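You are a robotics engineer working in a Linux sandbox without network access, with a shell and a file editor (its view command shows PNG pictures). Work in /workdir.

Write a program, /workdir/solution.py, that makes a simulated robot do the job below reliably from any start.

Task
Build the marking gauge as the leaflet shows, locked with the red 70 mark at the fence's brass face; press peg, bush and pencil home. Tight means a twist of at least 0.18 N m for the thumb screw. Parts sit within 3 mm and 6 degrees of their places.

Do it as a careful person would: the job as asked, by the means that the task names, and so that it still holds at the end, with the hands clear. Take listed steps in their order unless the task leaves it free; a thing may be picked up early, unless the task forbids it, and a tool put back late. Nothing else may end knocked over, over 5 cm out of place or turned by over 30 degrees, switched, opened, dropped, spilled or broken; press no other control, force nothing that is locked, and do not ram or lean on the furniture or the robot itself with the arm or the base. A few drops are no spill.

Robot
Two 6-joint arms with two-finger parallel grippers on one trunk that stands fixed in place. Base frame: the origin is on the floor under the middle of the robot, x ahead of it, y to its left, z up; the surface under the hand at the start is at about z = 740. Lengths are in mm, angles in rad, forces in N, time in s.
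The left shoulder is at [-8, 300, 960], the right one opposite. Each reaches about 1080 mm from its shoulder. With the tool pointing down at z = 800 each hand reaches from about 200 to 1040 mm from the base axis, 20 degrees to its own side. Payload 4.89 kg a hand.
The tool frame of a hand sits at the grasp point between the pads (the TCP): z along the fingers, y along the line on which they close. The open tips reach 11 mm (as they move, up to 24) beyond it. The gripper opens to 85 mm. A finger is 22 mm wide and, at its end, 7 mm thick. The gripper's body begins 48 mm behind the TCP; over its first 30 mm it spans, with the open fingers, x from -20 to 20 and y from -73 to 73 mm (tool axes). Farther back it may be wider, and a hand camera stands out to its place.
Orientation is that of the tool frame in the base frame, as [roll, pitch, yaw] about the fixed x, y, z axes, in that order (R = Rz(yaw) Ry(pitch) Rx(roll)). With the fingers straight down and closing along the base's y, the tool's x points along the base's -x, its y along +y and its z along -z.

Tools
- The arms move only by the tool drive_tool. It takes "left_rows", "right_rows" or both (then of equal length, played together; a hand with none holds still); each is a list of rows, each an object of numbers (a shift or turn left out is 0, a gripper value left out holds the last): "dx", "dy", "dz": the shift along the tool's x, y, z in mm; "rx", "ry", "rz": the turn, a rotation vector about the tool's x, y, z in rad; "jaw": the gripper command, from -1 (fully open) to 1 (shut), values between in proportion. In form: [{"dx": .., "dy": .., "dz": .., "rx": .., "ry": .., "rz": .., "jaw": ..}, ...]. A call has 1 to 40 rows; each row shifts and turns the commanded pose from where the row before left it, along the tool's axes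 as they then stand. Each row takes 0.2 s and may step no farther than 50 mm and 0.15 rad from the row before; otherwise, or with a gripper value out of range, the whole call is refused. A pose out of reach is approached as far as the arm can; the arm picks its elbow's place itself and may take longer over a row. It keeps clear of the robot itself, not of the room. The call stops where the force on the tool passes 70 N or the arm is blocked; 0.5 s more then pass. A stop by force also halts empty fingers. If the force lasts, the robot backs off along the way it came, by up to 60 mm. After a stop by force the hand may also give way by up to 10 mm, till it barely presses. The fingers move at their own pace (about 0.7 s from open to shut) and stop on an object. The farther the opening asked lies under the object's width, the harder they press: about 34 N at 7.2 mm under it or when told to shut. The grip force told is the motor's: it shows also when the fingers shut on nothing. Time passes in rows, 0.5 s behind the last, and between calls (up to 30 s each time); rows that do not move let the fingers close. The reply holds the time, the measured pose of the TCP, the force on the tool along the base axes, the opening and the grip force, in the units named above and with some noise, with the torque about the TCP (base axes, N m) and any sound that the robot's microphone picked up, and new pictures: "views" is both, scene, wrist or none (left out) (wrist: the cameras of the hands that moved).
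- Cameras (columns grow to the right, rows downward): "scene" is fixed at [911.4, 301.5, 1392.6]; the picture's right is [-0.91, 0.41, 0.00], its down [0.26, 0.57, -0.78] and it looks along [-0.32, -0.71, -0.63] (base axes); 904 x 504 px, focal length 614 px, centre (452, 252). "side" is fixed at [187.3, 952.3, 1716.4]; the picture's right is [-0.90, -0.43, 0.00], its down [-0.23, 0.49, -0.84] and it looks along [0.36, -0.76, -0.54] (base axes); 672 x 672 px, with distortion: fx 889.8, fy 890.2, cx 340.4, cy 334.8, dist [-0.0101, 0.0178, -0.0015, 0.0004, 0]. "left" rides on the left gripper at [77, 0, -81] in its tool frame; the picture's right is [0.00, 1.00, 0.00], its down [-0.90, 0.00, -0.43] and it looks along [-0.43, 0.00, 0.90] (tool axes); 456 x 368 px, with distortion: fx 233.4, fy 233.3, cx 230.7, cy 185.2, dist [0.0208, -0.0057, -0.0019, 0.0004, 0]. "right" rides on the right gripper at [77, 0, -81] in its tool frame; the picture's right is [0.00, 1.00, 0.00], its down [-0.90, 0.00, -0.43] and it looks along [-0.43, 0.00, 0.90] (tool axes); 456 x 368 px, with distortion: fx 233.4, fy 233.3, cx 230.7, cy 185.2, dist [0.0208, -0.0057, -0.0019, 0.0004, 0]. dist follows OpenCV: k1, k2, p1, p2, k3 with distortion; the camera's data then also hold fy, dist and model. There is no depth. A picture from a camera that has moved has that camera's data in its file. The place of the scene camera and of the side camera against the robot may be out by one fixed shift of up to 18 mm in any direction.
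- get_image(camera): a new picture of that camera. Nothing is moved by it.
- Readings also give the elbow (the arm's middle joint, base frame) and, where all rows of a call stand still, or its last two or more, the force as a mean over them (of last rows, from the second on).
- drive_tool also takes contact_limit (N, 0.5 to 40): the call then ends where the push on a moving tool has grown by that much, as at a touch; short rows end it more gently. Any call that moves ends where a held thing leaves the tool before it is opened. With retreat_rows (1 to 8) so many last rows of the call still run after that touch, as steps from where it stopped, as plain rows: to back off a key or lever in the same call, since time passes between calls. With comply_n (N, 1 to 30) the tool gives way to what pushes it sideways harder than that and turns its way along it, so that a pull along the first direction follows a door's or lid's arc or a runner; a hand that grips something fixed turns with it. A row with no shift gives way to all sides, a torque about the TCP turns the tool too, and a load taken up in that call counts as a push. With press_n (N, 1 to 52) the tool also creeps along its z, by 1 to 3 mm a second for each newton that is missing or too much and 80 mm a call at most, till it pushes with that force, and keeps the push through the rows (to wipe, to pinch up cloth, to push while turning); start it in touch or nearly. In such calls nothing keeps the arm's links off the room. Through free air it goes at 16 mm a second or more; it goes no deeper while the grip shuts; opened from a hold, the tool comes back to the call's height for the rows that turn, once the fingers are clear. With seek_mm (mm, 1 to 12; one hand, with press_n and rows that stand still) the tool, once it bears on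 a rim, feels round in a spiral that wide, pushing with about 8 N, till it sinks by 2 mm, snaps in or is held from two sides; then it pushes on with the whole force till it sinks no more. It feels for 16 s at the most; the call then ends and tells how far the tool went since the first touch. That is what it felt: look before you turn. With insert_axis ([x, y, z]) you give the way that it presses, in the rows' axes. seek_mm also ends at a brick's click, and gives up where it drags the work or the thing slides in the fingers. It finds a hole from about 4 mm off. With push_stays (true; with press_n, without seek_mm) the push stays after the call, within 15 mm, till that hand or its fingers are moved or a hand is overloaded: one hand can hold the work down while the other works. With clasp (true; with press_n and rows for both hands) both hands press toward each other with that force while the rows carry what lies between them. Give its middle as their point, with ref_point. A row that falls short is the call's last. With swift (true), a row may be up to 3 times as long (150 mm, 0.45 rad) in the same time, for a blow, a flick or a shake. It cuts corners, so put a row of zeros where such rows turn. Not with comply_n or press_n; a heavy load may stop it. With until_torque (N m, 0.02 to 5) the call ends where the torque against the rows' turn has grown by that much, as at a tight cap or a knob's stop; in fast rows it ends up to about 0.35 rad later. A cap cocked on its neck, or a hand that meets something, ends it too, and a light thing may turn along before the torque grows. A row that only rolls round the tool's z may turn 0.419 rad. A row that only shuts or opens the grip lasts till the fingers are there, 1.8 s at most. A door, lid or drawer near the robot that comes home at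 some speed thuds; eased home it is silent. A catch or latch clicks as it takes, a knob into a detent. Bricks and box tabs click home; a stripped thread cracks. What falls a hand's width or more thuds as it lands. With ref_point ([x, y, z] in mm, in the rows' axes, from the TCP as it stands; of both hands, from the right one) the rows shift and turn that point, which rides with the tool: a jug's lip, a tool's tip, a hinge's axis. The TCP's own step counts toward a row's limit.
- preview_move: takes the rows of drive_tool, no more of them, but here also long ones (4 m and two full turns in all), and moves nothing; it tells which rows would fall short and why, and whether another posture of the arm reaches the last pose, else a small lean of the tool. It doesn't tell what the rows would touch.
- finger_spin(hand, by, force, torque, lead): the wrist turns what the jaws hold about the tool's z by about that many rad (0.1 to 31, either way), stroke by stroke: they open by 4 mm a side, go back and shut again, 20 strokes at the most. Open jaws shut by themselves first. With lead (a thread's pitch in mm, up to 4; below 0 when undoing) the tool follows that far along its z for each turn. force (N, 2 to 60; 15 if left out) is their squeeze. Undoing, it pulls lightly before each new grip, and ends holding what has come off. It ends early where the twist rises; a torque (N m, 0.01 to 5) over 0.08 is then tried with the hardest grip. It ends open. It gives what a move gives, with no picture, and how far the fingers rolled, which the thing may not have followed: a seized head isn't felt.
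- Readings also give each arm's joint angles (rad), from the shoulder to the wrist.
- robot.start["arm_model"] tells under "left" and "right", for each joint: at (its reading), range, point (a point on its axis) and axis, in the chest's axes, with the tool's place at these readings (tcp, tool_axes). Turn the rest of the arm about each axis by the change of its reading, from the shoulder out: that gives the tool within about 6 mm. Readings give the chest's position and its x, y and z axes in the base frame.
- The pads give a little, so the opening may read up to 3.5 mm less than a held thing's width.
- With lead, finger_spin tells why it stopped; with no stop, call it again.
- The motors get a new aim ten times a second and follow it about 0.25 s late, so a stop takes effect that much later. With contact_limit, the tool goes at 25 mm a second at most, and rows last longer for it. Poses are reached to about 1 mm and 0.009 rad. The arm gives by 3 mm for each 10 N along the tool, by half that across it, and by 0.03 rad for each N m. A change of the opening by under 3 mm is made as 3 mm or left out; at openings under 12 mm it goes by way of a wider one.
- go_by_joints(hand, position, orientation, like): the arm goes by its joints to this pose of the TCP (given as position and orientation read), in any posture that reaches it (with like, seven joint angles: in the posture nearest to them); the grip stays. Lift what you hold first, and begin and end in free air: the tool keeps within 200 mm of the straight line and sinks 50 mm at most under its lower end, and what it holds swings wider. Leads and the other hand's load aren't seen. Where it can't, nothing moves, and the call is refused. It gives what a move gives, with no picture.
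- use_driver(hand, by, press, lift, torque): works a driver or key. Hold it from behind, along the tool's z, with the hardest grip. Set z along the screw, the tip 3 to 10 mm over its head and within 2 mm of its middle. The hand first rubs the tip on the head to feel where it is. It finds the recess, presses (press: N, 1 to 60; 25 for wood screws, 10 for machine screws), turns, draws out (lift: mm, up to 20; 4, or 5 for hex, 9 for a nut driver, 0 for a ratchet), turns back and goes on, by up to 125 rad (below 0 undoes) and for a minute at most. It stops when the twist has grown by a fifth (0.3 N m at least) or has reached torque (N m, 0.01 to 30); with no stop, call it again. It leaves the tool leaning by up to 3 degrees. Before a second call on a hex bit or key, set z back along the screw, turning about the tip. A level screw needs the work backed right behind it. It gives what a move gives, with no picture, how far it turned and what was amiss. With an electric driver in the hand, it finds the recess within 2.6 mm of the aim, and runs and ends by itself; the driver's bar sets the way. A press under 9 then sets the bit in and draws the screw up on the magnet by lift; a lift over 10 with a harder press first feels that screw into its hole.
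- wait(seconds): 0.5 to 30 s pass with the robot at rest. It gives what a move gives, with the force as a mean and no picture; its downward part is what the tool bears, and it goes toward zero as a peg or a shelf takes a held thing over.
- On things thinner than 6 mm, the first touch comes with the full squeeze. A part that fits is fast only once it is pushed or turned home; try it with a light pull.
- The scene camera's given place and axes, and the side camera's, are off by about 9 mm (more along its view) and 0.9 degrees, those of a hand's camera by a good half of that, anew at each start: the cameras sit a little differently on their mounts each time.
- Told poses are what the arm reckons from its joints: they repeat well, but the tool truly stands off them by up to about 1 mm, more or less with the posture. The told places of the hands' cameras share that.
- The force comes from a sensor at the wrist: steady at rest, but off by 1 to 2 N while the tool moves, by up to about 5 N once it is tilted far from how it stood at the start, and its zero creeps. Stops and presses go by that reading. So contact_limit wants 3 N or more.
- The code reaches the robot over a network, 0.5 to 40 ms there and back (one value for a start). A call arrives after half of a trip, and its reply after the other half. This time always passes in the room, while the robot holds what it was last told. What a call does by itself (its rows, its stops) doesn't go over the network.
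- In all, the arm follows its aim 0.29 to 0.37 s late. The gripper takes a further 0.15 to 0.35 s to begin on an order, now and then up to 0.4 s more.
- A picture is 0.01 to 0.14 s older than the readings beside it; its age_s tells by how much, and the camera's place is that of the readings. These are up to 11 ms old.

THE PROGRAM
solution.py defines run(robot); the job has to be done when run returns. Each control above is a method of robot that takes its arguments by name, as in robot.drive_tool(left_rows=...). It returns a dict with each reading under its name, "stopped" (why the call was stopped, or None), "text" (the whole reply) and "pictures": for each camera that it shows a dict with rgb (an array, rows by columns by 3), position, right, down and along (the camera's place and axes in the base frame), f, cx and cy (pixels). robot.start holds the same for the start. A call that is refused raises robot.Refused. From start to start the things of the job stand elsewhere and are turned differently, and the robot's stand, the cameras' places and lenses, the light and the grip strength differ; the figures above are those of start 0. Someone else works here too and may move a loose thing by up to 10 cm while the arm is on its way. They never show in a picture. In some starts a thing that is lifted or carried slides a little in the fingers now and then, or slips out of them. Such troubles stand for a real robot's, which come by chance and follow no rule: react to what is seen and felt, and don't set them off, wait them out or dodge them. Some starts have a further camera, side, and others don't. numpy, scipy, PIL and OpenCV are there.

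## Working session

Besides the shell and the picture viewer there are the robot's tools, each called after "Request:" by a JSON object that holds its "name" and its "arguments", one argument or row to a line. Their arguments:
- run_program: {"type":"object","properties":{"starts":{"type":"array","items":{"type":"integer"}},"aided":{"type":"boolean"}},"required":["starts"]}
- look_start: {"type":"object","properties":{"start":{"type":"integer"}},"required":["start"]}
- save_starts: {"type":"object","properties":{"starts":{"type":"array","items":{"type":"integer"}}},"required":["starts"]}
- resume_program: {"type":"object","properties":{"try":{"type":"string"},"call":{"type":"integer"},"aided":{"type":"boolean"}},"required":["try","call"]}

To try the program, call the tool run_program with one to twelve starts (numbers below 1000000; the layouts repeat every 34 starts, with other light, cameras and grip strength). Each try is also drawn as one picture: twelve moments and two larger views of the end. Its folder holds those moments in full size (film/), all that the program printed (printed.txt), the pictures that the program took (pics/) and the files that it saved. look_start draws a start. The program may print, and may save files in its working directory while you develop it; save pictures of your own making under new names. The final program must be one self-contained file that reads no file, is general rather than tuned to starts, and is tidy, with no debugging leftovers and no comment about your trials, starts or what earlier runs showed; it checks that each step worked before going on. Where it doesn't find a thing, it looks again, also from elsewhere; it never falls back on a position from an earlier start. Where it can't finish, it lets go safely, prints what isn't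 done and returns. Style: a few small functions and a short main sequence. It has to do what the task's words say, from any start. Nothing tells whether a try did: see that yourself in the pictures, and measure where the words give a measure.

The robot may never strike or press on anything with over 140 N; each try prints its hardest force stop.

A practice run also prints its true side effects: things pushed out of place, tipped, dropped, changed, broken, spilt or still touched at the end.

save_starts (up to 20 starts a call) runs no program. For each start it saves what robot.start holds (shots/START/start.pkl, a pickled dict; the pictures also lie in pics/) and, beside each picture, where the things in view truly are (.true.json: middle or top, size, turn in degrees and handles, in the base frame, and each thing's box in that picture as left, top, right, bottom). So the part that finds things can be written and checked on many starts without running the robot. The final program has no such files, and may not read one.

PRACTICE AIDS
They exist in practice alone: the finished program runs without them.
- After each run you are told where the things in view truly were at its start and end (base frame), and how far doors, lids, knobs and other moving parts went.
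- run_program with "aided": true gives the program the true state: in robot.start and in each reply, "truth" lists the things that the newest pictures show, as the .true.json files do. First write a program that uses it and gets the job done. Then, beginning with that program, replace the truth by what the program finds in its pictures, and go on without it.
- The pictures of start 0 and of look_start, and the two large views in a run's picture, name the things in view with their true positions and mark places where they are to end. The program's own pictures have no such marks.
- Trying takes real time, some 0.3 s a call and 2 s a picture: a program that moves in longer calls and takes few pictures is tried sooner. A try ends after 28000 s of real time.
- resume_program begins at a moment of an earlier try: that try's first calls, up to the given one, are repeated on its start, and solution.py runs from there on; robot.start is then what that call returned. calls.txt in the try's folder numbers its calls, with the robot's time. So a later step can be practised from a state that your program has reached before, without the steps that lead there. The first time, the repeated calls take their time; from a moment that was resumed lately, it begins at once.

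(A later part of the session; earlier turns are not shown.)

```bash
cd /workdir && cat src/c_arm.py src/d_bench.py
```

```text
# ---------------------------------------------------------------- the arms

def tip(gap):
    """How far the fingertips reach beyond the TCP."""
    return np.sqrt(55.5 ** 2 - (gap / 2 - 6.3) ** 2) - 31.4


def balls(xs, ys, zs, radius):
    points = box(xs, ys, zs)
    return np.c_[points, np.full(len(points), radius)]


@functools.cache
def hand_balls(gap):
    """The hand as balls (x, y, z, radius) in the tool frame."""
    inner, end = gap / 2, tip(gap)
    knuckle, joint = np.array([inner + 19, end - 53]), np.array([51 + gap * .1, -62 - gap * .25])
    finger = np.vstack([
        balls(np.linspace(-7.5, 7.5, 4), [inner + 3.5], end - np.linspace(3.5, 36, 7), 3.7),
        balls(np.linspace(-5, 5, 3), [inner + 7], end - np.linspace(11, 41, 6), 5.7),
        balls((-9, 0, 9), [inner + 6], [end - 49], 8), balls((-9, 9), [inner * .6 + 7], [end * .6 - 60], 10),
        *(balls((-8, 8), [y], [z], 12) for y, z in np.linspace(knuckle, joint, 4))])
    return np.vstack([finger, finger * (1, -1, 1, 1), balls([0], (-18, 0, 18), (-66, -80), 20),
                      balls([0], [0], np.arange(-112, -245, -26), 43), balls([-42], (-8, 8), (-88, -108), 17),
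                      balls([80], [0], [-94], 22), balls([52], [0], [-108], 12)])


class Arm:
    UPPER, FORE, WRIST, HAND = 425, 392, 100, 242   # link lengths; HAND: from the wrist to the TCP
    SPIN = 2.95                                     # range of the last joint, less a margin

    def __init__(self, robot, side):
        self.robot, self.side = robot, side
        self.base = np.add(robot.start['chest position'], robot.start['arm_model'][side]['point'][0])
        self.inward = 1 if side == 'right' else -1
        self.read(robot.start)
        self.aim, self.wood, self.top = self.pose, None, 740.
        self.load = {}   # the parts in the hand, with their poses in the tool frame
        self.other, self.snapped = None, False
        picture = robot.start['pictures'][side]
        self.mount = frame(np.array([picture['right'], picture['down'], picture['along']])
                           @ (picture['position'] - self.pose[:3, 3]))

    def read(self, reply):
        self.pose = frame(reply[self.side + '_position'],
                          Rotation.from_euler('xyz', reply[self.side + '_orientation']).as_matrix())
        self.gap = reply[self.side + '_finger_gap']
        self.force = np.array(reply[self.side + '_force'])
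        self.torque = np.array(reply[self.side + '_wrist_torque'])
        return reply

    def wrist(self, place, along):
        """The wrist's middle, the way its link points and the normal of the arm's plane."""
        middle = place - self.HAND * along
        out = middle - self.base
        turn = heading(out) - self.inward * np.arcsin(134 / max(np.hypot(*out[:2]), 135))
        normal = np.array([-np.sin(turn), np.cos(turn), 0])
        return middle, unit(np.cross(along, normal)), normal * self.inward

    def spin(self, tool):
        link = self.wrist(tool[:3, 3], tool[:3, 2])[1]
        return np.arctan2(link @ tool[:3, 1], -link @ tool[:3, 0])

    def links(self, tool):
        """The arm as balls when the tool is at this pose, or None if it does not get there."""
        middle, link, normal = self.wrist(tool[:3, 3], tool[:3, 2])
        end, shoulder = middle - self.WRIST * link, self.base + 134 * normal
        span = np.linalg.norm(end - shoulder)
        if not 215 < span < 808 or abs(self.spin(tool)) > self.SPIN or abs(tool[:3, 2] @ normal) > .9:
            return None
        way, part = unit(end - shoulder), (self.UPPER ** 2 - self.FORE ** 2 + span ** 2) / (2 * span)
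        elbow = shoulder + part * way + np.sqrt(self.UPPER ** 2 - part ** 2) * unit(Z - way[2] * way)
        tubes = [(middle + 20 * link, end, 45, 4), (end + 15 * normal, end - 147 * normal, 47, 5),
                 (end - 127 * normal, elbow - 127 * normal, 45, 6), (elbow, elbow - 135 * normal, 62, 3)]
        return np.vstack([np.c_[np.linspace(a, b, n), [radius] * n] for a, b, radius, n in tubes])

    def hand(self, tool=None, gap=None):
        body = hand_balls(round(self.gap if gap is None else gap))
        return np.c_[carry(self.pose if tool is None else tool, body[:, :3]), body[:, 3]]

    def line(self, start, end, step=45, turn=.13):
        """Poses on the way from start to end; the last joint turns evenly and so stays in its range."""
        first, last, tilt = self.spin(start), self.spin(end), swing(start[:3, 2], end[:3, 2])
        if np.linalg.norm(rotvec(inv(start) @ end)) < .3:
            last = first + (last - first + np.pi) % (2 * np.pi) - np.pi
        count = max(1, int(np.ceil(np.linalg.norm(end[:3, 3] - start[:3, 3]) / step)),
                    int(np.ceil(abs(last - first) / turn)))
        while True:
            poses = [start]
            for share in np.arange(1, count) / count:
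                place = start[:3, 3] + share * (end[:3, 3] - start[:3, 3])
                along = frame(turn=tilt * share)[:3, :3] @ start[:3, 2]
                link = self.wrist(place, along)[1]
                poses.append(frame(place, np.array([-link, np.cross(link, along), along]).T)
                             @ frame(turn=Z * (first + share * (last - first))))
            poses.append(end)
            if all(np.trace(a[:3, :3].T @ b[:3, :3]) > 1 + 2 * np.cos(turn * 1.05) for a, b in zip(poses, poses[1:])):
                return poses[1:]
            count += 1 + count // 6

    def drive(self, rows, **options):
        """Plays rows and tells why they were stopped, if they were."""
        reply = self.robot.drive_tool(**{self.side + '_rows': rows}, **options)
        stopped = self.other.read(self.read(reply))['stopped']
        self.snapped |= 'heard: snap' in reply['text']
        if stopped:
            self.aim, self.other.aim = self.pose, self.other.pose
        if self.load and (self.gap < 3 or 'left the tool' in (stopped or '')):
            raise Trouble(f'the {[*self.load][0]} has slipped out of the fingers')
        return stopped

    def follow(self, poses, **options):
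        steps = [inv(a) @ b for a, b in zip([self.aim] + poses, poses)]
        rows = [dict(zip(('dx', 'dy', 'dz', 'rx', 'ry', 'rz'), np.r_[step[:3, 3], rotvec(step)].round(6).tolist()))
                for step in steps]
        self.aim = poses[-1]
        for first in range(0, len(rows), 40):
            if stopped := self.drive(rows[first:first + 40], **options):
                return stopped

    def move(self, *stations, step=45):
        """Goes through free air."""
        poses = [self.aim]
        for station in stations:
            poses += self.line(poses[-1], station, step) + [station]
        stopped = self.follow(poses[1:])
        if stopped or np.linalg.norm(self.pose[:3, 3] - self.aim[:3, 3]) > 12:
            self.aim = self.pose
            raise Trouble(f'the {self.side} arm did not get through: {stopped or "it fell short"}')

    def settle(self, target, point=(0, 0, 0), within=.5):
        """Corrects the pose till a point of the tool is where it should be."""
        for _ in range(4):
            miss, twist = carry(target, point) - carry(self.pose, point), rotvec(target @ inv(self.pose))
            if np.linalg.norm(miss) < within and np.linalg.norm(twist) < .009:
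                break
            twist *= np.linalg.norm(twist) > .007
            self.move(shifted(turned(self.aim, twist, carry(self.aim, point)), miss))
        self.aim = target

    def feel(self, target, force=5, step=3):
        """Goes gently towards the target, and tells whether it touched something on the way."""
        return bool(self.follow(self.line(self.aim, target, step), contact_limit=force))

    def seek(self, way):
        """Bearing lightly on a rim, feels round for the hole."""
        self.drive([{}] * 3, press_n=8, seek_mm=4, insert_axis=(way @ self.pose[:3, :3]).tolist())
        self.aim = self.pose

    def twist(self, by, step=.4, **options):
        """Turns about the tool's axis, and tells whether that was stopped."""
        count = int(abs(by) / step) + 1
        return bool(self.follow([self.aim @ frame(turn=Z * by * (i + 1) / count) for i in range(count)], **options))

    def grip(self, gap):
        self.drive([{'jaw': float(np.clip(1 - gap / 42.5, -1, 1))}])

    def ease(self):
        """Opens the fingers for a moment, so that what they hold comes to stand on its own."""
        self.grip(self.gap + 8)
        self.grip(0)

    def look(self):
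        picture = self.robot.get_image(camera=self.side)['pictures'][self.side]
        hands = np.vstack([arm.hand() for arm in (self, self.other)])
        return View(picture, self.pose[:3, 3], self.mount, self.wood, hands)

    def calibrate(self, x, y, yaw):
        """Finds the camera's true mount and the bench's height from views of the bench around x, y."""
        views = []
        for height, turn, pitch in ((200, -70, 0), (200, 70, 0), (130, 70, 0), (130, 0, 28), (130, 0, 0),
                                    (130, 0, -32), (130, -70, 0), (200, 0, 0)):
            self.move(down((x, y, self.top + height), yaw + turn * DEG, pitch * DEG))
            views.append(self.look())
        self.mount, self.top = fit_mount(views, self.mount, (x - 180, x + 180), (y - 200, y + 200), self.top)
        self.wood = np.median([view.wood for view in views], 0)
        return views


# ---------------------------------------------------------------- the bench

class Bench:
    """What is where, and how the hands get about between it."""
    LEAFLET_LEAN, CLUTTER_HEIGHT = 57 * DEG, 62

    def __init__(self, robot):
        self.robot = robot
        self.left, self.right = Arm(robot, 'left'), Arm(robot, 'right')
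        self.left.other, self.right.other = self.right, self.left
        self.top = self.right.top
        self.parts = {}       # where the parts were last seen or left
        self.mounted = {}     # those that ride on the beam, with their heights over their seats
        self.lost = set()     # those that have to be looked for
        self.tried = []       # the directions of the grips that have just missed
        self.planes = []      # wall and leaflet, as point and normal
        self.clutter = None   # the spots where other things stand

    def workplace(self):
        """Where the fence is to stand, with its brass face to the left."""
        return frame((self.parts['holder'][0, 3] - 330, -230, self.top + FENCE_TOP), Z * 90 * DEG)

    def seat(self, name, height=0):
        return self.pose('beam') @ frame(SEATS[name] + Z * height)

    def pose(self, name):
        if name in self.mounted:
            return self.seat(name, self.mounted[name])
        for arm in (self.left, self.right):
            if name in arm.load:
                return arm.pose @ arm.load[name]
        return self.parts[name]

    def covers(self, name):
        """The parts that may hide this one."""
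        place = self.pose(name)[:3, 3] if name in self.parts else None
        return [(SHAPES[other], self.pose(other)) for other in self.parts if other != name
                and (place is None or SHAPES[other].distance(self.pose(other), place[None]) < 110)]

    def space(self, balls, without=()):
        """How much room these balls have to spare."""
        points, radius = balls[:, :3], balls[:, 3]
        gaps = [] if 'bench' in without else [points[:, 2] - self.top - 1.5]
        gaps += [(points - point) @ normal - 2.5 - radius / 4 for point, normal in self.planes]
        gaps += [SHAPES[name].distance(self.pose(name), points) - 1.5 for name in self.parts if name not in without]
        if self.clutter:
            above = np.maximum(points[:, 2] - self.top - self.CLUTTER_HEIGHT, 0)
            gaps.append(np.hypot(self.clutter.query(points[:, :2], distance_upper_bound=100)[0], above) - 6)
        return (np.min(gaps, 0) - radius).min()

    def room(self, arm, tool, gap=None, load=None, without=()):
        """How much room the arm and its load have to spare with the tool at this pose."""
        links = arm.links(tool)
        if links is None:
            return -99
        body, other, without = np.vstack([arm.hand(tool, gap), links]), arm.other, (*arm.load, *without)
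        beside = other.hand() if other.links(other.pose) is None else np.vstack([other.hand(), other.links(other.pose)])
        rooms = [self.space(body, without),
                 (cdist(body[:, :3], beside[:, :3]) - body[:, 3:] - beside[:, 3]).min() - 24]
        for name, pose in (arm.load if load is None else load).items():
            skin = carry(tool @ pose, SHAPES[name].skin)
            rooms.append(self.space(np.c_[skin, np.zeros(len(skin))], without))
        return min(rooms)

    def go(self, arm, target):
        """Takes the tool to the target by the lowest free way."""
        start = arm.aim
        ends = min(self.room(arm, start), self.room(arm, target))
        middle = down((self.parts['holder'][0, 3] - 250, -230 * arm.inward, 0), arm.inward * 30 * DEG)
        routes = [[]]
        for by_middle, rise in itertools.product((0, 1), (0, 30, 70, 120)):
            level = max(start[2, 3], target[2, 3]) + rise
            routes.append([shifted(pose, Z * (level - pose[2, 3])) for pose in (start, *[middle] * by_middle, target)])
        for need, route in itertools.product((min(12, ends - 1), min(3, ends - 3)), routes):
            stations = [start, *route, target]
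            if all(self.room(arm, pose) > need for a, b in zip(stations, stations[1:]) for pose in arm.line(a, b, 15)):
                return arm.move(*stations[1:], step=30 if arm.load else 45)
        raise Trouble(f'no free way for the {arm.side} arm')

    def park(self, arm):
        self.go(arm, down((450, 300, 1050) if arm is self.left else (self.parts['holder'][0, 3] - 100, -380, 1000)))

    def explore(self):
        """Calibrates the cameras and finds the holder, the room's limits and all parts."""
        left, right = self.left, self.right
        left.move(down((450, 300, 1050)))
        right.move(down((560, -300, 1010)))
        last = right.calibrate(560, -280, 0)[-1]
        self.top = left.top = right.top
        right.move(down((640, -330, 1020)))
        holder, score = search('holder', [right.look(), last], self.top)
        if score < .5:
            raise Trouble('the holder is not found')
        self.parts, self.planes = {'holder': holder}, []
        views = self.scan()
        holder = self.parts['holder'] = fit(SHAPES['holder'], holder, nearest(views, carry(holder, Y * 84), 3), ON_BENCH)
        x, y = holder[:2, 3]
        point, way = border(views, level_grid((x - 280, x + 40), (y - 230, y - 50), self.top, 2)[:, ::-1])
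        self.planes.append((point, np.cross(Z, way)))
        point, way = border(views, level_grid((x + 40, x + 200), (y + 40, y + 360), self.top, 2).swapaxes(0, 1))
        self.planes.append((point, np.cross(Z, way) * np.sin(self.LEAFLET_LEAN) + Z * np.cos(self.LEAFLET_LEAN)))
        grid = level_grid((x - 300, x + 100), (y + 475, y + 640), self.top, 3)
        self.clutter = cKDTree(grid[cv2.morphologyEx(covered(views, grid), cv2.MORPH_OPEN, np.ones((2, 2))) > 0, :2])
        self.parts.update({name: holder @ frame(Y * HOLES[name]) for name in ('peg', 'pencil')})
        self.park(right)
        left.move(down((x - 270, -100, 1000)))
        left.calibrate(x - 270, -100, -30 * DEG)
        self.park(left)
        self.lost = {name for name in ('fence', 'beam', 'screw', 'bush') if not self.find(name, views)}

    def scan(self, places=None, aside=0):
        """Views from above, by default of the whole bench."""
        x, y = self.parts['holder'][:2, 3]
        whole = [(x + dx, y + dy) for dx, way in ((-10, 1), (-190, -1), (-360, 1)) for dy in (80, 220, 360)[::way]]
        views = []
        for place in places or whole:
            tool = down((min(place[0] - aside, x), max(place[1] + aside, y + 80), self.top + 190))
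            if self.room(self.right, tool) > 10:
                self.go(self.right, tool)
                views.append(self.right.look())
        return views

    def recover(self, name):
        """Looks for a lost part around its last place, and then everywhere."""
        x, y = self.parts.get(name, self.parts['holder'])[:2, 3]
        around, views = [(x + dx, y + dy) for dx, dy in ((100, -50), (100, 50), (0, 50), (0, -50))], []
        for places, aside, enough in ((around, 0, .7), (None, 0, .62), (None, 70, .55)):
            views += self.scan(places, aside)
            if self.find(name, views, enough):
                return self.lost.discard(name)

    def find(self, name, views, enough=.62):
        """Searches the views for a part on the bench, on top of another thing, or in one of its holes."""
        def in_the_open(place):
            x, y, _ = place - self.parts['holder'][:3, 3]
            return (y < 470 or x < -240) and all((place - point) @ normal > 0 for point, normal in self.planes)

        shape, covers = SHAPES[name], [(SHAPES[other], self.pose(other)) for other in self.parts if other != name]
        found = [search(name, views, self.top, in_the_open, covers)]
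        for other, pose in covers * shape.round:
            if not other.round:
                found.append(search(name, views, carry(pose, other.points)[:, 2].max(),
                                    lambda place: other.distance(pose, place[None] * (1, 1, 0) + Z * pose[2, 3]) < 3, covers))
        holes = [self.parts['holder'] @ frame(Y * HOLES[name])] if name in ('peg', 'pencil') else []
        for pose in holes + ([self.seat(name, LOOSE.get(name, 0))] if self.mounted else []):
            if near := nearest(views, pose[:3, 3], 3):
                pose = fit(shape, pose, near, NEARBY, covers=covers)
                found.append((pose, likeness(shape, pose, near, covers)))
        pose, score = max(found, key=lambda option: option[1])
        note('found', name, desc(name, pose), [round(float(option[1]), 2) for option in found]); truth(name)
        if score > enough:
            wrong_way = name == 'fence' and brass_lead(pose, views) < 0
            self.parts[name] = pose @ frame(turn=Z * np.pi * wrong_way)
            if self.mounted and np.linalg.norm((pose - self.seat(name))[:3, 3]) < 9 and pose[2, 2] > .9:
                self.mounted[name] = LOOSE.get(name, 0)
        return score > enough
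```

```bash
cd /workdir && cat src/e_handling.py
```

```text
# ---------------------------------------------------------------- taking and putting

OPEN = 14    # how much wider than a part the fingers open
HOVER = 60   # how far a hand stays back to look


def back(tool, by=HOVER):
    return tool @ frame(-Z * by)


def closings(shape, pose, axis):
    """The lines along which the fingers can close on a part; without an axis, the radial ones."""
    if axis is None:
        return rod(1, [0]) @ pose[:3, :3].T if abs(pose[2, 2]) > .9 else np.outer((1, -1), unit(np.cross(Z, pose[:3, 2])))
    slants = (0, .15, -.15, .3, -.3) if shape.round else (0,)
    return [unit(pose[:3, :3] @ axis + Z * slant) * sign for sign in (1, -1) for slant in slants]


def grasps(shape, pose, grips):
    """Ways to hold a part: a cost, the tool's pose and the width."""
    shifts = [*itertools.product([0], (0, 3, 5, 7, 9)), *itertools.product((6, -6), (5, 7.5)), (8, 10), (-8, 10)]
    for rank, (point, axis, width) in enumerate(grips):
        ways = [(pitch ** 2 / 150 + abs(across) + short,
                 frame(turn=Y * pitch * DEG) @ frame((across, 0, 13 - tip(width) - short)))
                for pitch in np.arange(-60, 61, 7.5) for across, short in shifts]
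        for closing in closings(shape, pose, axis):
            along = unit(closing * closing[2] - Z)
            upright = frame(carry(pose, point), np.array([np.cross(closing, along), closing, along]).T)
            for cost, way in ways if abs(closing[2]) < .4 else ():
                tool = upright @ way
                yield cost + rank * 12 + 40 * abs(closing[2]) + 25 * max(-tool[2, 0], 0), tool, width


def graspable(bench, name, tool, width):
    """Whether the right hand can come in to this pose, close on the part and lift it."""
    arm, wide = bench.right, min(width + OPEN, 85)
    return (all(bench.room(arm, shifted(tool, Z * up), width, {}, (name,)) > 0 for up in (0, 25, 50))
            and all(bench.room(arm, back(tool, by), wide, {}) > by / 15 for by in (0, 15, 35, HOVER)))


def puttable(bench, name, goal, tool, width):
    """Whether the right hand can bring the part down to the goal, let go of it and leave."""
    wide = min(width + OPEN, 85)
    return all(bench.room(bench.right, pose, gap, {}, (name,)) > spare for pose, gap, spare in (
        (tool, width, 0), (tool, wide, 0), (shifted(tool, Z * 45), width, 6), (back(tool, 25), wide, 0), (back(tool), wide, 4)))


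def best_goal(bench, name, goals, hold, width, spin=0):
    """The goal to which the part is best brought with this hold."""
    ends = np.array(goals) @ hold
    fitting = np.flatnonzero((ends[:, 2, 2] < -.45) & (np.abs(ends[:, 2, 1]) < .4))
    for i in sorted(fitting, key=lambda i: abs(bench.right.spin(ends[i]) - spin / 3) + i / 100)[:30]:
        if puttable(bench, name, goals[i], ends[i], width):
            return goals[i]


def choose(bench, name, goals, grips=None):
    """The best hold (the tool's pose in the part's frame) with which the part gets to a goal, its
    width and that goal."""
    pose, options = bench.parts[name], []
    for cost, tool, width in grasps(SHAPES[name], pose, grips or SHAPES[name].grips) if goals else ():
        ends = np.array(goals) @ inv(pose) @ tool
        lean = np.arccos(np.clip(-ends[:, 2, 2].min(), -1, 1)) / DEG
        if lean < 63:
            misses = sum(tool[:3, 2] @ along > .97 for along in bench.tried)
            options.append((cost + lean ** 2 / 150 + misses // 2 * 40, tool, width))
    for _, tool, width in sorted(options, key=lambda option: option[0]):
        hold = inv(pose) @ tool
        if graspable(bench, name, tool, width):
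            goal = best_goal(bench, name, goals, hold, width, bench.right.spin(tool))
            if goal is not None:
                return hold, width, goal


def all_round(pose):
    """A round part's pose at any turn about its own axis."""
    return [pose @ frame(turn=Z * turn * 15 * DEG) for turn in range(24)]


def vacant(bench, name, pose, margin):
    skin = carry(pose, SHAPES[name].skin)
    return bench.space(np.c_[skin, [margin] * len(skin)], (name, 'bench')) > 0


def free_places(bench, name, suits=lambda: True, lean=None):
    """Resting poses in the open, of which suits() holds when the part is there."""
    x, now, found = bench.parts['holder'][0, 3], bench.parts[name], []
    stance = frame(turn=Y * lean) if lean else stances(name)[0]
    for dx, y, yaw in itertools.product((-160, -110, -200), (-300, -250, -350, -200, -400), (135, 225, 90, 270, 45, 315)):
        pose = bench.parts[name] = resting(name, frame((x + dx, y, 0), Z * yaw * DEG) @ stance, bench.top)
        if len(found) < 8 and vacant(bench, name, pose, 40) and suits():
            found.append(pose)
    bench.parts[name] = now
    return [turn for pose in found for turn in (all_round(pose) if SHAPES[name].round else [pose])]


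def spot(bench, arm, name, reach=0):
    """Looks at a part from where the hand is, and tells whether it is about where it was thought to be,
    or within reach of that along its x axis."""
    shape, covers, old, view = SHAPES[name], bench.covers(name), bench.pose(name), arm.look()
    poses = [fit(shape, old @ frame(X * x), [view], NEARBY, reaches=(8, 6, 4, 3, 2, 2), covers=covers)
             for x in range(-reach, reach + 1, 8)]
    pose = max(poses, key=lambda pose: likeness(shape, pose, [view], covers))
    score, moved = likeness(shape, pose, [view], covers), (pose - old)[:3, 3]
    note('spot', arm.side, name, desc(name, pose), round(float(score), 2), 'moved', moved); truth(name)
    if score < .5 or np.linalg.norm(moved) > 8 + reach:
        return False
    if name in bench.mounted:
        bench.parts['beam'] = shifted(bench.parts['beam'], moved)
    else:
        bench.parts[name] = pose
    if name == 'fence' and brass_lead(pose, [view]) < -.1:
        bench.parts[name] = pose @ frame(turn=Z * np.pi)
        raise Trouble('the fence has its brass face on the other side')
    return True


def lose(bench, name, how):
    bench.mounted.pop(name, None)
    bench.lost.add(name)
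    return Trouble(f'the {name} is not {how}')


def close_on(arm, tool, width, rough=False):
    """Comes in along the tool's axis and grips; tells whether the fingers found that width."""
    arm.move(back(tool, 25))
    arm.settle(back(tool, 25))
    if not arm.feel(tool, 8, 5):
        arm.settle(tool)
        arm.grip(0)
        note('gripped', arm.side, arm.gap, 'of', width, arm.force)
        if abs(arm.gap + 1 - width) < 4 or rough and arm.gap > 3:
            return True
        arm.grip(width + OPEN)
    arm.move(back(arm.aim))


def take(bench, arm, name, hold, width, rough=False):
    note('take', name, 'hold', hold[:3, 3], 'width', width, 'along', (bench.parts[name] @ hold)[:3, 2] * 10)
    bench.tried.append((bench.parts[name] @ hold)[:3, 2])
    arm.grip(width + OPEN)
    bench.go(arm, back(bench.parts[name] @ hold))
    if not spot(bench, arm, name):
        raise lose(bench, name, 'where it was')
    tool = bench.parts[name] @ hold
    if not close_on(arm, tool, width, rough):
        raise lose(bench, name, 'in the fingers')
    bench.tried.clear()
    off = inv(tool) @ arm.pose   # the fingers centre and square the part; the rest of this stays
    arm.load = {name: inv(hold @ frame(off[:3, 3] * (1, 0, 1), rotvec(off) * Y))}


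def pick_up(bench, name, hold, width, goal, rough=False):
    take(bench, bench.right, name, hold, width, rough)
    bench.right.move(shifted(bench.right.aim, Z * (45 if name in ('peg', 'pencil') else 18)), step=15)
    return goal


def bring_out(bench, name, places):
    """Moves a part into the open. A small one that no true grip gets at is taken from any side, and
    turns in the fingers."""
    shape, pose = SHAPES[name], bench.parts[name]
    rough = [(shape.seed[1], closing @ pose[:3, :3], width) for width in (20, 36) for closing in rod(1, [0])[:12:2]]
    if chosen := choose(bench, name, places):
        put(bench, bench.right, pick_up(bench, name, *chosen))
    elif shape.round and (chosen := choose(bench, name, places, rough)):
        put(bench, bench.right, pick_up(bench, name, *chosen, rough=True))
        bench.recover(name)


def make_room(bench, name):
    """The left hand slides the gauge away from a part that may have rolled against it or under it."""
    gauge = bench.parts['beam']
    apart = (gauge - bench.parts.get(name, bench.parts['holder']))[0, 3]
    by = X * 50 * np.sign(apart)
    if (name in bench.lost or abs(apart) < 120) and abs((shifted(gauge, by) - bench.workplace())[0, 3]) < 115:
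        bench.left.move(shifted(bench.left.aim, by), step=8)
        bench.left.ease()
        bench.parts['beam'] = shifted(gauge, by)


def fetch(bench, name, goals, grips=None):
    """Picks a part up so that it can be brought to one of the goals, which is handed back."""
    def direct():
        return choose(bench, name, goals, grips)

    if name not in bench.lost:
        if not direct():
            bring_out(bench, name, free_places(bench, name, direct))
        if chosen := direct():
            return pick_up(bench, name, *chosen)
    if bench.mounted:
        make_room(bench, name)
    raise lose(bench, name, 'found where it can be gripped')


def let_go(bench, arm):
    bench.parts.update({name: arm.pose @ pose for name, pose in arm.load.items()})
    arm.load = {}
    arm.grip(arm.gap + OPEN)
    arm.move(back(arm.aim), step=20)


def put(bench, arm, goal):
    """Sets the held part down on the bench."""
    (name, held), = arm.load.items()
    tool = goal @ inv(held)
    bench.go(arm, shifted(tool, Z * 18))
    arm.feel(shifted(tool, Z * -6), 4, 2)
    let_go(bench, arm)
    bench.parts[name] = goal


def tidy(bench):
    """After a mishap: empties the hands, and looks for what is lost."""
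    for arm in (bench.left, bench.right):
        for name, held in arm.load.items():
            pose = bench.pose(name)
            if arm.gap < 3:
                let_go(bench, arm)
            elif SHAPES[name].round:
                arm.move(shifted(arm.aim, Z * 40), step=15)
                goal = best_goal(bench, name, free_places(bench, name, lean=60 * DEG), inv(held), arm.gap)
                if goal is None:
                    raise Trouble(f'no place for the {name} is free')
                put(bench, arm, goal)
            else:
                arm.feel(shifted(arm.aim, (resting(name, pose, bench.top - 6) - pose)[:3, 3]), 4, 2)
                let_go(bench, arm)
            bench.parts[name] = resting(name, bench.parts[name], bench.top)
            bench.lost.add(name)
    if bench.lost and not bench.mounted:
        bench.park(bench.left)
    for name in sorted(bench.lost):
        bench.recover(name)
```

```bash
cd /workdir && cat src/f_job.py; cat dev/build.sh dev/hooks.py dev/xdrop.py dev/s1.py dev/v.py dev/common.py dev/ed.py dev/n.sh
```

```text
# ---------------------------------------------------------------- the job

FENCE_HOLD = down((0, 0, 9.5))                     # the right hand from above, its camera behind
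BEAM_HOLD = down((94.5, 0, 14.5), 0, -52.5 * DEG)  # the left hand at an end, its camera along the scale
STROKE = (-2.9, .7)                                # the right wrist's turns that clear the left hand
PITCH, TIGHT = 1.25, .27                           # the screw's thread (mm) and twist (N m)
# Above its seat: where a part's tip meets its hole, and where the part is let go of. Then its grips.
ENTRIES = {'screw': (19.3, 7, [((0, 0, 8), None, 26)]), 'peg': (16, 5, SHAPES['peg'].grips[:1]),
           'bush': (18, 7, [((0, 0, 11), None, 21)]), 'pencil': (41, 13, SHAPES['pencil'].grips)}


def lay_out(bench):
    """Stands the fence at the workplace, and lays the beam before it."""
    work = bench.workplace()
    goals = {'fence': work, 'beam': work @ frame((140, 0, BEAM_TOP - FENCE_TOP))}
    if bench.lost & set(goals):
        raise Trouble('the fence or the beam is not found')
    near_edge = {name: carry(pose, SHAPES[name].points).min(0) - work[:3, 3] for name, pose in bench.parts.items()}
    for name in {'screw', 'bush'} - bench.lost:
        if near_edge[name][0] < 70 or near_edge[name][2] + FENCE_TOP > 8:
            bring_out(bench, name, free_places(bench, name))
    for name in sorted(goals, key=lambda name: near_edge[name][0]):
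        corners = SHAPES[name].points
        if np.abs(carry(bench.parts[name], corners) - carry(goals[name], corners)).max() > 8:
            if not vacant(bench, name, goals[name], 6):
                bring_out(bench, name, free_places(bench, name))
                raise Trouble(f'the place for the {name} was taken')
            put(bench, bench.right, fetch(bench, name, [goals[name]]))


def read_mark(bench):
    return mark_error(bench.left.look(), bench.left.pose @ inv(BEAM_HOLD))


def set_mark(bench):
    """While the right hand holds the fence, slides the beam so that the mark just shows at the face."""
    left, off = bench.left, read_mark(bench)
    if abs(off) > .8:
        left.move(shifted(left.aim, (left.pose @ inv(BEAM_HOLD))[:3, 0] * off * .8), step=3)


def probe(arm, tool, way, depth, across, offsets):
    """From a pose of the tool 8 mm before a hole, pushes the held part straight in by this depth.
    Where it meets the rim, it draws back and tries beside. Hands back the pose that it went in from."""
    (name, held), = arm.load.items()
    end = carry(held, X * -100 if name == 'beam' else np.zeros(3))
    other = arm.other.pose
    for offset in sorted(offsets, key=np.linalg.norm):
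        start = shifted(tool, across * offset[0] + np.cross(way, across) * offset[1])
        arm.move(start, step=10)
        arm.settle(start, end)
        blocked = arm.feel(shifted(start, way * (8 + depth)), 9, 2)
        if blocked and name in ('peg', 'bush'):   # close fits, in a gauge that no longer gives
            note('peck failed', offset, (arm.pose - start)[:3, 3] @ way - 8)
            arm.seek(way)
        if not blocked or (arm.pose - start)[:3, 3] @ way > 8 + depth - 1:
            return start
        note('peck failed', offset, (arm.pose - start)[:3, 3] @ way - 8); truth(name, 'fence', 'beam')
        arm.move(start, step=10)
        arm.other.settle(other, within=1)
    arm.move(shifted(tool, way * -15))
    raise Trouble(f'the {name} does not go into its hole')


def pass_beam(bench):
    """The right hand holds the fence, and the left hand pushes the beam through it."""
    def before(distance):
        return slot @ frame(X * (100 + FACE + distance)) @ inv(left.load['beam'])

    left, right = bench.left, bench.right
    lay_out(bench)
    take(bench, right, 'fence', FENCE_HOLD, 65)
    take(bench, left, 'beam', BEAM_HOLD, 22)
    slot = shifted(bench.pose('fence'), Z * (left.top - right.top))
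    left.move(before(25), before(8), step=10)
    view, beam = left.look(), bench.pose('beam')
    seen = fit(SHAPES['fence'], slot, [view], (2, 2, .02, .02, .02, .1), covers=[(SHAPES['beam'], beam)])
    seen_beam = fit(SHAPES['beam'], beam, [view], (1, 1, .02, .02, .02, 1), reaches=(4, 3, 2, 2))
    note('slot', slot[:3, 3], 'seen', seen[:3, 3], 'end', carry(beam, X * -100), 'seen', carry(seen_beam, X * -100)); truth('fence', 'beam')
    slot = shifted(slot, (seen - slot)[:3, 3] - carry(seen_beam - beam, X * -100))
    start = probe(left, before(8), -slot[:3, 0], 9, Z, itertools.product((0, 1.6, -1.6, 3.2, -3.2), (0, 1.7, -1.7)))
    if left.feel(shifted(start, slot[:3, 0] * -(8 + 100 + MARK)), 20, 5):
        left.move(shifted(start, slot[:3, 0] * 15), step=10)
        raise Trouble('the beam sticks in the fence')
    set_mark(bench)
    note('inserted', left.force, right.force); truth('fence', 'beam')
    let_go(bench, right)
    bench.parts['beam'] = bench.parts['fence'] @ inv(frame(SEATS['fence']))
    left.load, bench.mounted = {}, {'fence': 0}
    left.ease()


def insert(bench, name):
    """Sets a round part into its hole in the gauge and lets go of it."""
    arm, (mouth, stop, grips) = bench.right, ENTRIES[name]
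    goal = fetch(bench, name, all_round(bench.seat(name, stop)), grips)
    tool = shifted(goal, Z * (mouth + 8 - stop)) @ inv(arm.load[name])
    bench.go(arm, shifted(tool, Z * 12))
    arm.move(tool, step=10); bench.left.look(); arm.look(); note('over hole', desc(name, bench.pose(name)), 'beam', desc('beam', bench.pose('beam'))); truth(name, 'beam', 'fence')
    probe(arm, tool, -Z, mouth - stop, unit(np.cross(Z, tool[:3, 1])), itertools.product((0, 1.9, -1.9, 3.8, -3.8), (0, 2, -2)))
    let_go(bench, arm)
    bench.mounted[name] = LOOSE.get(name, 0)


def over(bench, name, height, spin=-1.2):
    """The upright tool with its fingertips this high over the top of a mounted part."""
    tool = down(carry(bench.pose(name), Z * (SHAPES[name].points[:, 2].max() + height + tip(15))))
    return tool @ frame(turn=Z * (spin - bench.right.spin(tool)))


def grip_head(bench, name, spin=-1.2):
    arm, width = bench.right, SHAPES[name].grips[0][2]
    arm.grip(width + OPEN)
    bench.go(arm, back(over(bench, name, -10, spin), 45))
    seen = spot(bench, arm, name)
    if not close_on(arm, over(bench, name, -10, spin), width):
        raise Trouble(f'the {name} is not in the fingers') if seen else lose(bench, name, 'in its hole')


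def run_down(bench):
    """Turns the screw with a light grip till it bears on the beam. The turning draws the fence to
    the hand's axis, so the mark is set anew at each stroke."""
    arm, stroke = bench.right, STROKE[1] - STROKE[0]
    for _ in range(12):
        arm.grip(22)
        set_mark(bench)
        arm.move(shifted(arm.aim, Z * -PITCH * stroke / (2 * np.pi)))
        seated = arm.twist(stroke, until_torque=.1)
        arm.grip(34)
        arm.twist((np.mean(STROKE) if seated else STROKE[0]) - arm.spin(arm.aim))
        if seated:
            return


def slacken(arm):
    """Undoes the screw till the beam slides freely."""
    for end in (STROKE[1], STROKE[1], STROKE[0]):
        turn = STROKE[0] - arm.spin(arm.aim)
        arm.grip(0)
        arm.twist(turn)
        arm.grip(34)
        arm.move(shifted(arm.aim, Z * -PITCH * turn / (2 * np.pi)))
        arm.twist(end - STROKE[0])


def tighten(arm):
    """Turns the screw with the hardest grip till it is tight, and tells the twist that it took."""
    arm.grip(0)
    arm.drive([{}] * 4)
    zero = arm.torque[2]
    arm.twist(STROKE[1] + .3 - arm.spin(arm.aim), .05, until_torque=.12)
    for _ in range(10):
        arm.drive([{}] * 4)
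        note('twist', arm.torque[2] - zero, arm.spin(arm.pose) * 10)
        if arm.torque[2] - zero > TIGHT:
            break
        arm.twist(.05)
    return arm.torque[2] - zero


def lock(bench):
    """Screws the thumb screw in, and tightens it with the mark at the brass face."""
    left, arm = bench.left, bench.right
    bench.go(arm, down(bench.seat('screw', 95)[:3, 3]))
    spot(bench, arm, 'fence', 48)
    if 'screw' not in bench.mounted:
        insert(bench, 'screw')
    grip_head(bench, 'screw', STROKE[0])
    bench.mounted['screw'] = 0
    try:
        strayed = (BEAM_HOLD @ inv(left.pose) @ bench.parts['beam'])[0, 3]
        if abs(strayed) > 5:
            left.move(shifted(left.aim, bench.parts['beam'][:3, 0] * strayed), step=5)
        for _ in range(3):
            run_down(bench)
            twist, off = tighten(arm), read_mark(bench)
            note('locked', twist * 100, 'off', off); truth('fence', 'beam', 'screw')
            if twist < .22:
                raise lose(bench, 'screw', 'tight')
            if abs(off) < 1.4:
                return
            slacken(arm)
        raise Trouble('the mark does not stay at the brass face')
    finally:
        let_go(bench, arm)


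def is_fast(bench, name):
    """Tries a part with a light pull."""
    arm = bench.right
    grip_head(bench, name)
    start = arm.aim
    held = arm.feel(shifted(start, Z * 8), 5, 1)
    if not held:
        arm.feel(start, 8, 1)
    let_go(bench, arm)
    return held


def press_in(bench, name):
    """Puts a part into its hole and presses it with the shut fingers till it snaps home."""
    left, arm = bench.left, bench.right
    if name not in bench.mounted:
        bench.go(arm, down(bench.seat(name, 95)[:3, 3]))
        spot(bench, arm, 'beam')
        insert(bench, name)
    arm.grip(0)
    bench.go(arm, over(bench, name, 25))
    arm.settle(over(bench, name, 25))
    arm.snapped, level = False, left.pose
    touched = arm.feel(over(bench, name, -6), 4, 2)
    height = (arm.pose - over(bench, name, 0))[2, 3]
    note('touch', height)
    for force in (30, 36, 42) if touched and height < 10 else ():
        arm.drive([{}] * 12, press_n=force)
        if arm.snapped:
            break
    truth(name, 'beam')
    arm.follow(arm.line(arm.aim, shifted(arm.aim, Z * 60), 12))
    arm.aim = arm.pose
    left.settle(level)
    left.ease()
    if not touched:
        raise lose(bench, name, 'in its hole')
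    if height >= 10:
        bench.parts[name] = bench.seat(name, bench.mounted.pop(name) + height)
        raise Trouble(f'the {name} is cocked in its hole')
    if not arm.snapped and not is_fast(bench, name):
        raise Trouble(f'the {name} is not pressed home')


def turn_gauge(bench):
    """Turns the gauge by its screw, in the tightening sense, so that the left hand gets the peg's end."""
    def clear():
        return np.linalg.norm((bench.parts['bush'] - bench.parts['beam'])[:2, 3]) > 125

    left, right = bench.left, bench.right
    if 'bush' not in bench.lost and not clear():
        bring_out(bench, 'bush', free_places(bench, 'bush', clear))
    grip_head(bench, 'screw', STROKE[0] + .2)
    if bench.parts['beam'][1, 0] > 0:
        let_go(bench, left)
        right.twist(np.pi, .2)
        bench.parts['beam'] = bench.parts['beam'] @ frame(turn=Z * np.pi)
    try:
        left.grip(22 + OPEN)
        spot(bench, left, 'beam')
        beam = shifted(bench.parts['beam'], Z * (left.top - right.top))
        if not close_on(left, beam @ frame(turn=Z * np.pi) @ BEAM_HOLD, 22):
            raise Trouble('the left hand did not get hold of the gauge')
    finally:
        let_go(bench, right)


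STEPS = [('finding the parts', Bench.explore), ('beam through the fence', pass_beam),
         ('thumb screw tight at the mark', lock), ('peg', lambda bench: press_in(bench, 'peg')),
         ('turning the gauge', turn_gauge), ('bush', lambda bench: press_in(bench, 'bush')),
         ('pencil', lambda bench: press_in(bench, 'pencil'))]


def attempt(bench, *actions, times=14):
    """Does the actions, and after a mishap all of them anew; tells whether they got done."""
    for _ in range(times):
        try:
            for action in actions:
                action(bench)
            return True
        except (Trouble, bench.robot.Refused) as trouble:
            note('TROUBLE', trouble)
            print(f'Mishap: {trouble}.')


def leave(bench, arm):
    """Lets go and takes the hand away."""
    let_go(bench, arm)
    arm.move(shifted(arm.aim, Z * 60))


def run(robot):
    bench = Bench(robot)
    for number, (_, step) in enumerate(STEPS):
        note('STEP', _)
        if not attempt(bench, tidy, step):
            print('Not done:', '; '.join(words for words, _ in STEPS[number:]))
            attempt(bench, tidy, times=1)
            break
        save_state(bench, f'step{number}')
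    for arm in (bench.right, bench.left):
        attempt(bench, functools.partial(leave, arm=arm), times=2)
#!/bin/bash
# usage: build.sh [extra main file]   (with hooks)
cd /workdir; cat src/*.py $1 dev/hooks.py > solution.py; python3 -c "import ast;ast.parse(open('solution.py').read())"


# ---- development hooks
import pickle as _pk, sys as _sys, time as _time, traceback as _tb
_LOG=dict(views=[],notes=[]); _out=None; _TRUTH={}
def note(*a):
    np.set_printoptions(precision=1,suppress=True,linewidth=200)
    print(f'[{_W.n} t{_W.clock:.0f}]',*a,file=_out); _out.flush()
def desc(name,T):
    if T is None: return 'None'
    s=SHAPES[name]; mid=(s.points.min(0)+s.points.max(0))/2 if name!='holder' else np.zeros(3)
    yaw=heading(-T[:3,2]) if s.round else heading(T[:3,0])
    return f'{np.round(carry(T,mid),1)} yaw {yaw/DEG:.1f} tilt {angle(T[:3,2],Z)/DEG:.1f}'
class _W:
    n=0; clock=0; last=None
    def __init__(s,r): s._r=r; s.start=r.start; s.Refused=r.Refused
    def __getattr__(s,k):
        def f(**kw):
            r=getattr(s._r,k)(**kw); _W.n+=1
            if 'clock' in r: _W.clock=r['clock']; _W.last=r
            if 'truth' in r: _TRUTH.update({t['name']:t for t in (r['truth']['things'] if isinstance(r['truth'],dict) else r['truth'])})
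            known=('clock','left_','right_','chest','left joints','right joints','taken')
            extra=[l for l in r['text'].split('\n') if l.strip() and not l.startswith(known)]
            opts={a:(np.round(b,2).tolist() if isinstance(b,list) else b) for a,b in kw.items() if not a.endswith('rows') and a!='camera'}
            if extra or (opts and k!='get_image'):
                h='left' if 'left_rows' in kw or kw.get('hand')=='left' else 'right'
                note('   ',k,h,opts,r.get(h+'_position'),'F',r.get(h+'_force'),'M',r.get(h+'_wrist_torque'),'gap',r.get(h+'_finger_gap'),' | '.join(extra).replace('the force on the tool changed by as much as was asked; the commanded pose now lies on the row\'s line, as far along as the tool got','TOUCH')[:900])
            return r
        return f
_look=Arm.look
def _looked(self):
    init=View.__init__
    def spy(v,picture,tcp,mount,wood=None,hands=()):
        _LOG['views'].append(dict(n=_W.n,side=self.side,picture=picture,tcp=tcp,mount=mount,wood=wood,hands=np.array(hands,np.float32),top=self.top,tool=self.pose,gap=self.gap,truth=dict(_TRUTH))); v.n=_W.n
        init(v,picture,tcp,mount,wood,hands)
    View.__init__=spy
    try: return _look(self)
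    finally: View.__init__=init
Arm.look=_looked
_run=run
def run(robot):
    global _out
    _out=open('notes.txt','w'); t=_time.time()
    try: _run(_W(robot))
    except Exception:
        note(_tb.format_exc()); print('CRASH',_tb.format_exc()[-300:])
    finally:
        note('real',_time.time()-t); _pk.dump(_LOG,open('log.pkl','wb'))
def save_state(bench,name):
    st=dict(parts=bench.parts,planes=bench.planes,clutter=bench.clutter,top=bench.top,extra={k:v for k,v in vars(bench).items() if k not in ('robot','left','right')},arms={a.side:{k:v for k,v in vars(a).items() if k not in ('robot','other')} for a in (bench.left,bench.right)})
    _pk.dump(st,open(name+'.state','wb')); note('STATE',name,'saved at call',_W.n)
def load_state(robot,path):
    st=_pk.load(open(path,'rb')); full=_pk.load(open('/workdir/shots/0/start.pkl','rb'))
    keep=robot.start; robot.start=full; bench=Bench(robot); robot.start=keep
    vars(bench).update(st['extra'])
    for a in (bench.left,bench.right): vars(a).update(st['arms'][a.side])
    return bench
def truth(*names):
    for n in names:
        t=_TRUTH.get(dict(fence='gauge fence',beam='gauge beam',screw='thumb screw',bush='pencil bush',peg='stop peg',pencil='pencil stub')[n])
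        if t: note('   TRUE',n,t['centre'],t['yaw'],t['tilt'],{k:v for k,v in t.items() if k not in ('name','centre','yaw','tilt','size','box')})


# ---- injected drops (practice only)
import random as _rnd
_go=Bench.go; _budget={}
def _go_drop(self,arm,target):
    if not _budget: _rnd.seed(int(abs(self.top*1e4))); _budget.update(screw=2,peg=2,bush=2,pencil=2,fence=1,beam=1)
    name=[*arm.load][0] if arm.load else None
    if name and _budget[name] and _rnd.random()<.7:
        _budget[name]-=1; robot=arm.robot
        class Dropper:
            def drive_tool(_,right_rows,**kw):
                moving=[i for i,r in enumerate(right_rows) if abs(r['dx'])+abs(r['dy'])+abs(r['dz'])>.5]
                k=_rnd.choice(moving[len(moving)//3:]); rows=[dict(r) for r in right_rows[:k+3]]
                rows[k]['jaw']=float(np.clip(1-(arm.gap+14)/42.5,-1,1))
                robot.drive_tool(right_rows=rows); robot.drive_tool(right_rows=[{'dz':-40}]*2 if name in('fence','beam') else [{'dz':-10}])
                r=robot.drive_tool(right_rows=[{'jaw':1}]); r['stopped']='INJECTED: the held thing left the tool'; note('DROP',name,r['right_position']); return r
        arm.robot=Dropper()
        try: return _go(self,arm,target)
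        finally: arm.robot=robot
    return _go(self,arm,target)
Bench.go=_go_drop
exec(open('/workdir/dev/common.py').read())
def loadviews(d):
    L=pickle.load(open(d+'/log.pkl','rb'))['views']
    out=[]
    for e in L:
        v=View(e['picture'],e['tcp'],e['mount'],e['wood'],e['hands']); v.rgb=e['picture']['rgb']; v.e=e
        out.append(v)
    return out
def mosaic(views,top,xs,ys,f,step=2):
    grid=level_grid(xs,ys,top,step); vals=[];ws=[]
    for v in views:
        px=v.project(grid); fr=sample(v.free,px)>.9
        ray=grid-v.pose[:3,3]; w=fr*(np.abs(ray[...,2])/np.linalg.norm(ray,axis=-1))**12
        vals.append(sample(f(v),px)); ws.append(w)
    vals=np.array(vals,float); ws=np.array(ws); 
    b=ws.argmax(0); i,j=np.indices(b.shape)
    return vals[b,i,j]*( (ws.max(0)>0) if vals.ndim==3 else (ws.max(0)>0)[...,None])
if __name__=='__main__':
    ims=[]
    for st in (0,3,8,21,26,29):
        V=loadviews(f'runs/006_start{st}'); top=V[-1].e['top']; peg=truth0(st)['peg']['centre']
        m=mosaic(V[8:],top,(peg[0]-450,peg[0]+300),(peg[1]-250,peg[1]+700),lambda v:v.rgb)
        ims.append(Image.fromarray(m[::-1,::-1].astype(np.uint8)))
    sheet(ims,1450)
# usage: v.py run n1 n2 ... [mask]  -> views by call number (nearest)
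__name__='x'
exec(open('/workdir/dev/s1.py').read())
V=loadviews('runs/'+sys.argv[1]); a=sys.argv[2:]
mask='mask' in a; sc=2 if 'big' in a else 1
ns=[int(x) for x in a if x.lstrip('-').isdigit()]
if not ns: print([(v.e['n'],v.e['side'][0]) for v in V])
ims=[]
for n in ns:
    v=V[n] if n<0 else min(V,key=lambda v:abs(v.e['n']-n))
    rgb=v.rgb.copy()
    if mask: rgb[v.free<.5,0]=160
    im=Image.fromarray(rgb).resize((456*sc,368*sc),Image.BICUBIC); ImageDraw.Draw(im).text((4,4),f"{v.e['n']} {v.e['side']}",fill=(255,0,0)); ims.append(im)
if ims: sheet(ims,min(len(ims)*460*sc,1840 if sc==2 else 1380))
import pickle,sys,time,glob,json
exec(''.join(open(f).read() for f in sorted(glob.glob('/workdir/src/*.py'))))
from PIL import Image,ImageDraw
np.set_printoptions(precision=1,suppress=True,linewidth=160)
def desc(name,T):
    if T is None: return 'None'
    s=SHAPES[name]; mid=(s.points.min(0)+s.points.max(0))/2 if name!='holder' else np.zeros(3)
    yaw=heading(-T[:3,2]) if s.round else heading(T[:3,0])
    return f'{carry(T,mid)} yaw {yaw/DEG:.1f} tilt {angle(T[:3,2],Z)/DEG:.1f}'
def overlay(view,rgb,items,scale=3,crop=None):
    im=Image.fromarray((255*(rgb/255.)**.75).astype(np.uint8)).resize((rgb.shape[1]*scale,rgb.shape[0]*scale),Image.BICUBIC); d=ImageDraw.Draw(im); al=[]
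    for name,T in items:
        for c,_,px,n in outlines(SHAPES[name],T,view):
            for u,v in (px+.5)*scale: d.rectangle((u-.6,v-.6,u+.6,v+.6),fill=(0,255,255)); al.append((u,v))
    if crop and al:
        al=np.array(al); c=(al.min(0)+al.max(0))/2; im=im.crop((int(c[0]-crop/2),int(c[1]-crop/2),int(c[0]+crop/2),int(c[1]+crop/2)))
    return im
def sheet(ims,W=1500,name='/tmp/a.png'):
    x=y=h=0; S=Image.new('RGB',(W,4000))
    for im in ims:
        if x+im.width>W: x=0;y+=h;h=0
        S.paste(im,(x,y)); x+=im.width+4; h=max(h,im.height+4)
    S.crop((0,0,W,y+h)).save(name)
def truth0(st):
    th={}
    for f in glob.glob(f'/workdir/shots/{st%34}/pics/*.true.json'):
        for t in json.load(open(f))['things']: th[t['name']]=t
    return {k:th[v] for k,v in dict(fence='gauge fence',beam='gauge beam',screw='thumb screw',bush='pencil bush',peg='stop peg',pencil='pencil stub').items()}
def sub(path, old, new):
    s=open(path).read(); assert s.count(old)==1, (path, s.count(old), old); open(path,'w').write(s.replace(old,new))
def between(path, a, b, new):
    s=open(path).read(); i=s.index(a); j=s.index(b,i) if b else len(s); open(path,'w').write(s[:i]+new+s[j:])
A,B,C,D,E,F=['/workdir/src/'+n for n in 'a_geometry.py b_vision.py c_arm.py d_bench.py e_handling.py f_job.py'.split()]
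#!/bin/bash
# n.sh run from to : compact notes
awk -v a=${2:-0} -v b=${3:-99999} '{n=substr($1,2)+0; if ($0 !~ /^\[/ || (n>=a && n<=b)) print}' runs/$1/notes.txt | grep -v "until_torque': 0.1}.*gap [0-9.]* $" | grep -v "contact_limit': 8}.*gap [0-9.]* $" | grep -v "STATE\|  mark \|\] twist" | sed -e "s/ {'foot_top_z.*//; s/; the commanded pose is now the measured one//; s/drive_tool //; s/\.0\b//g; s/  */ /g; s/ M \[[^]]*\]//; s/'contact_limit'/cl/; s/ t[0-9]*\]/]/; s/\(\.[0-9][0-9]\)[0-9]*/\1/g" | cut -c1-${W:-200}
```

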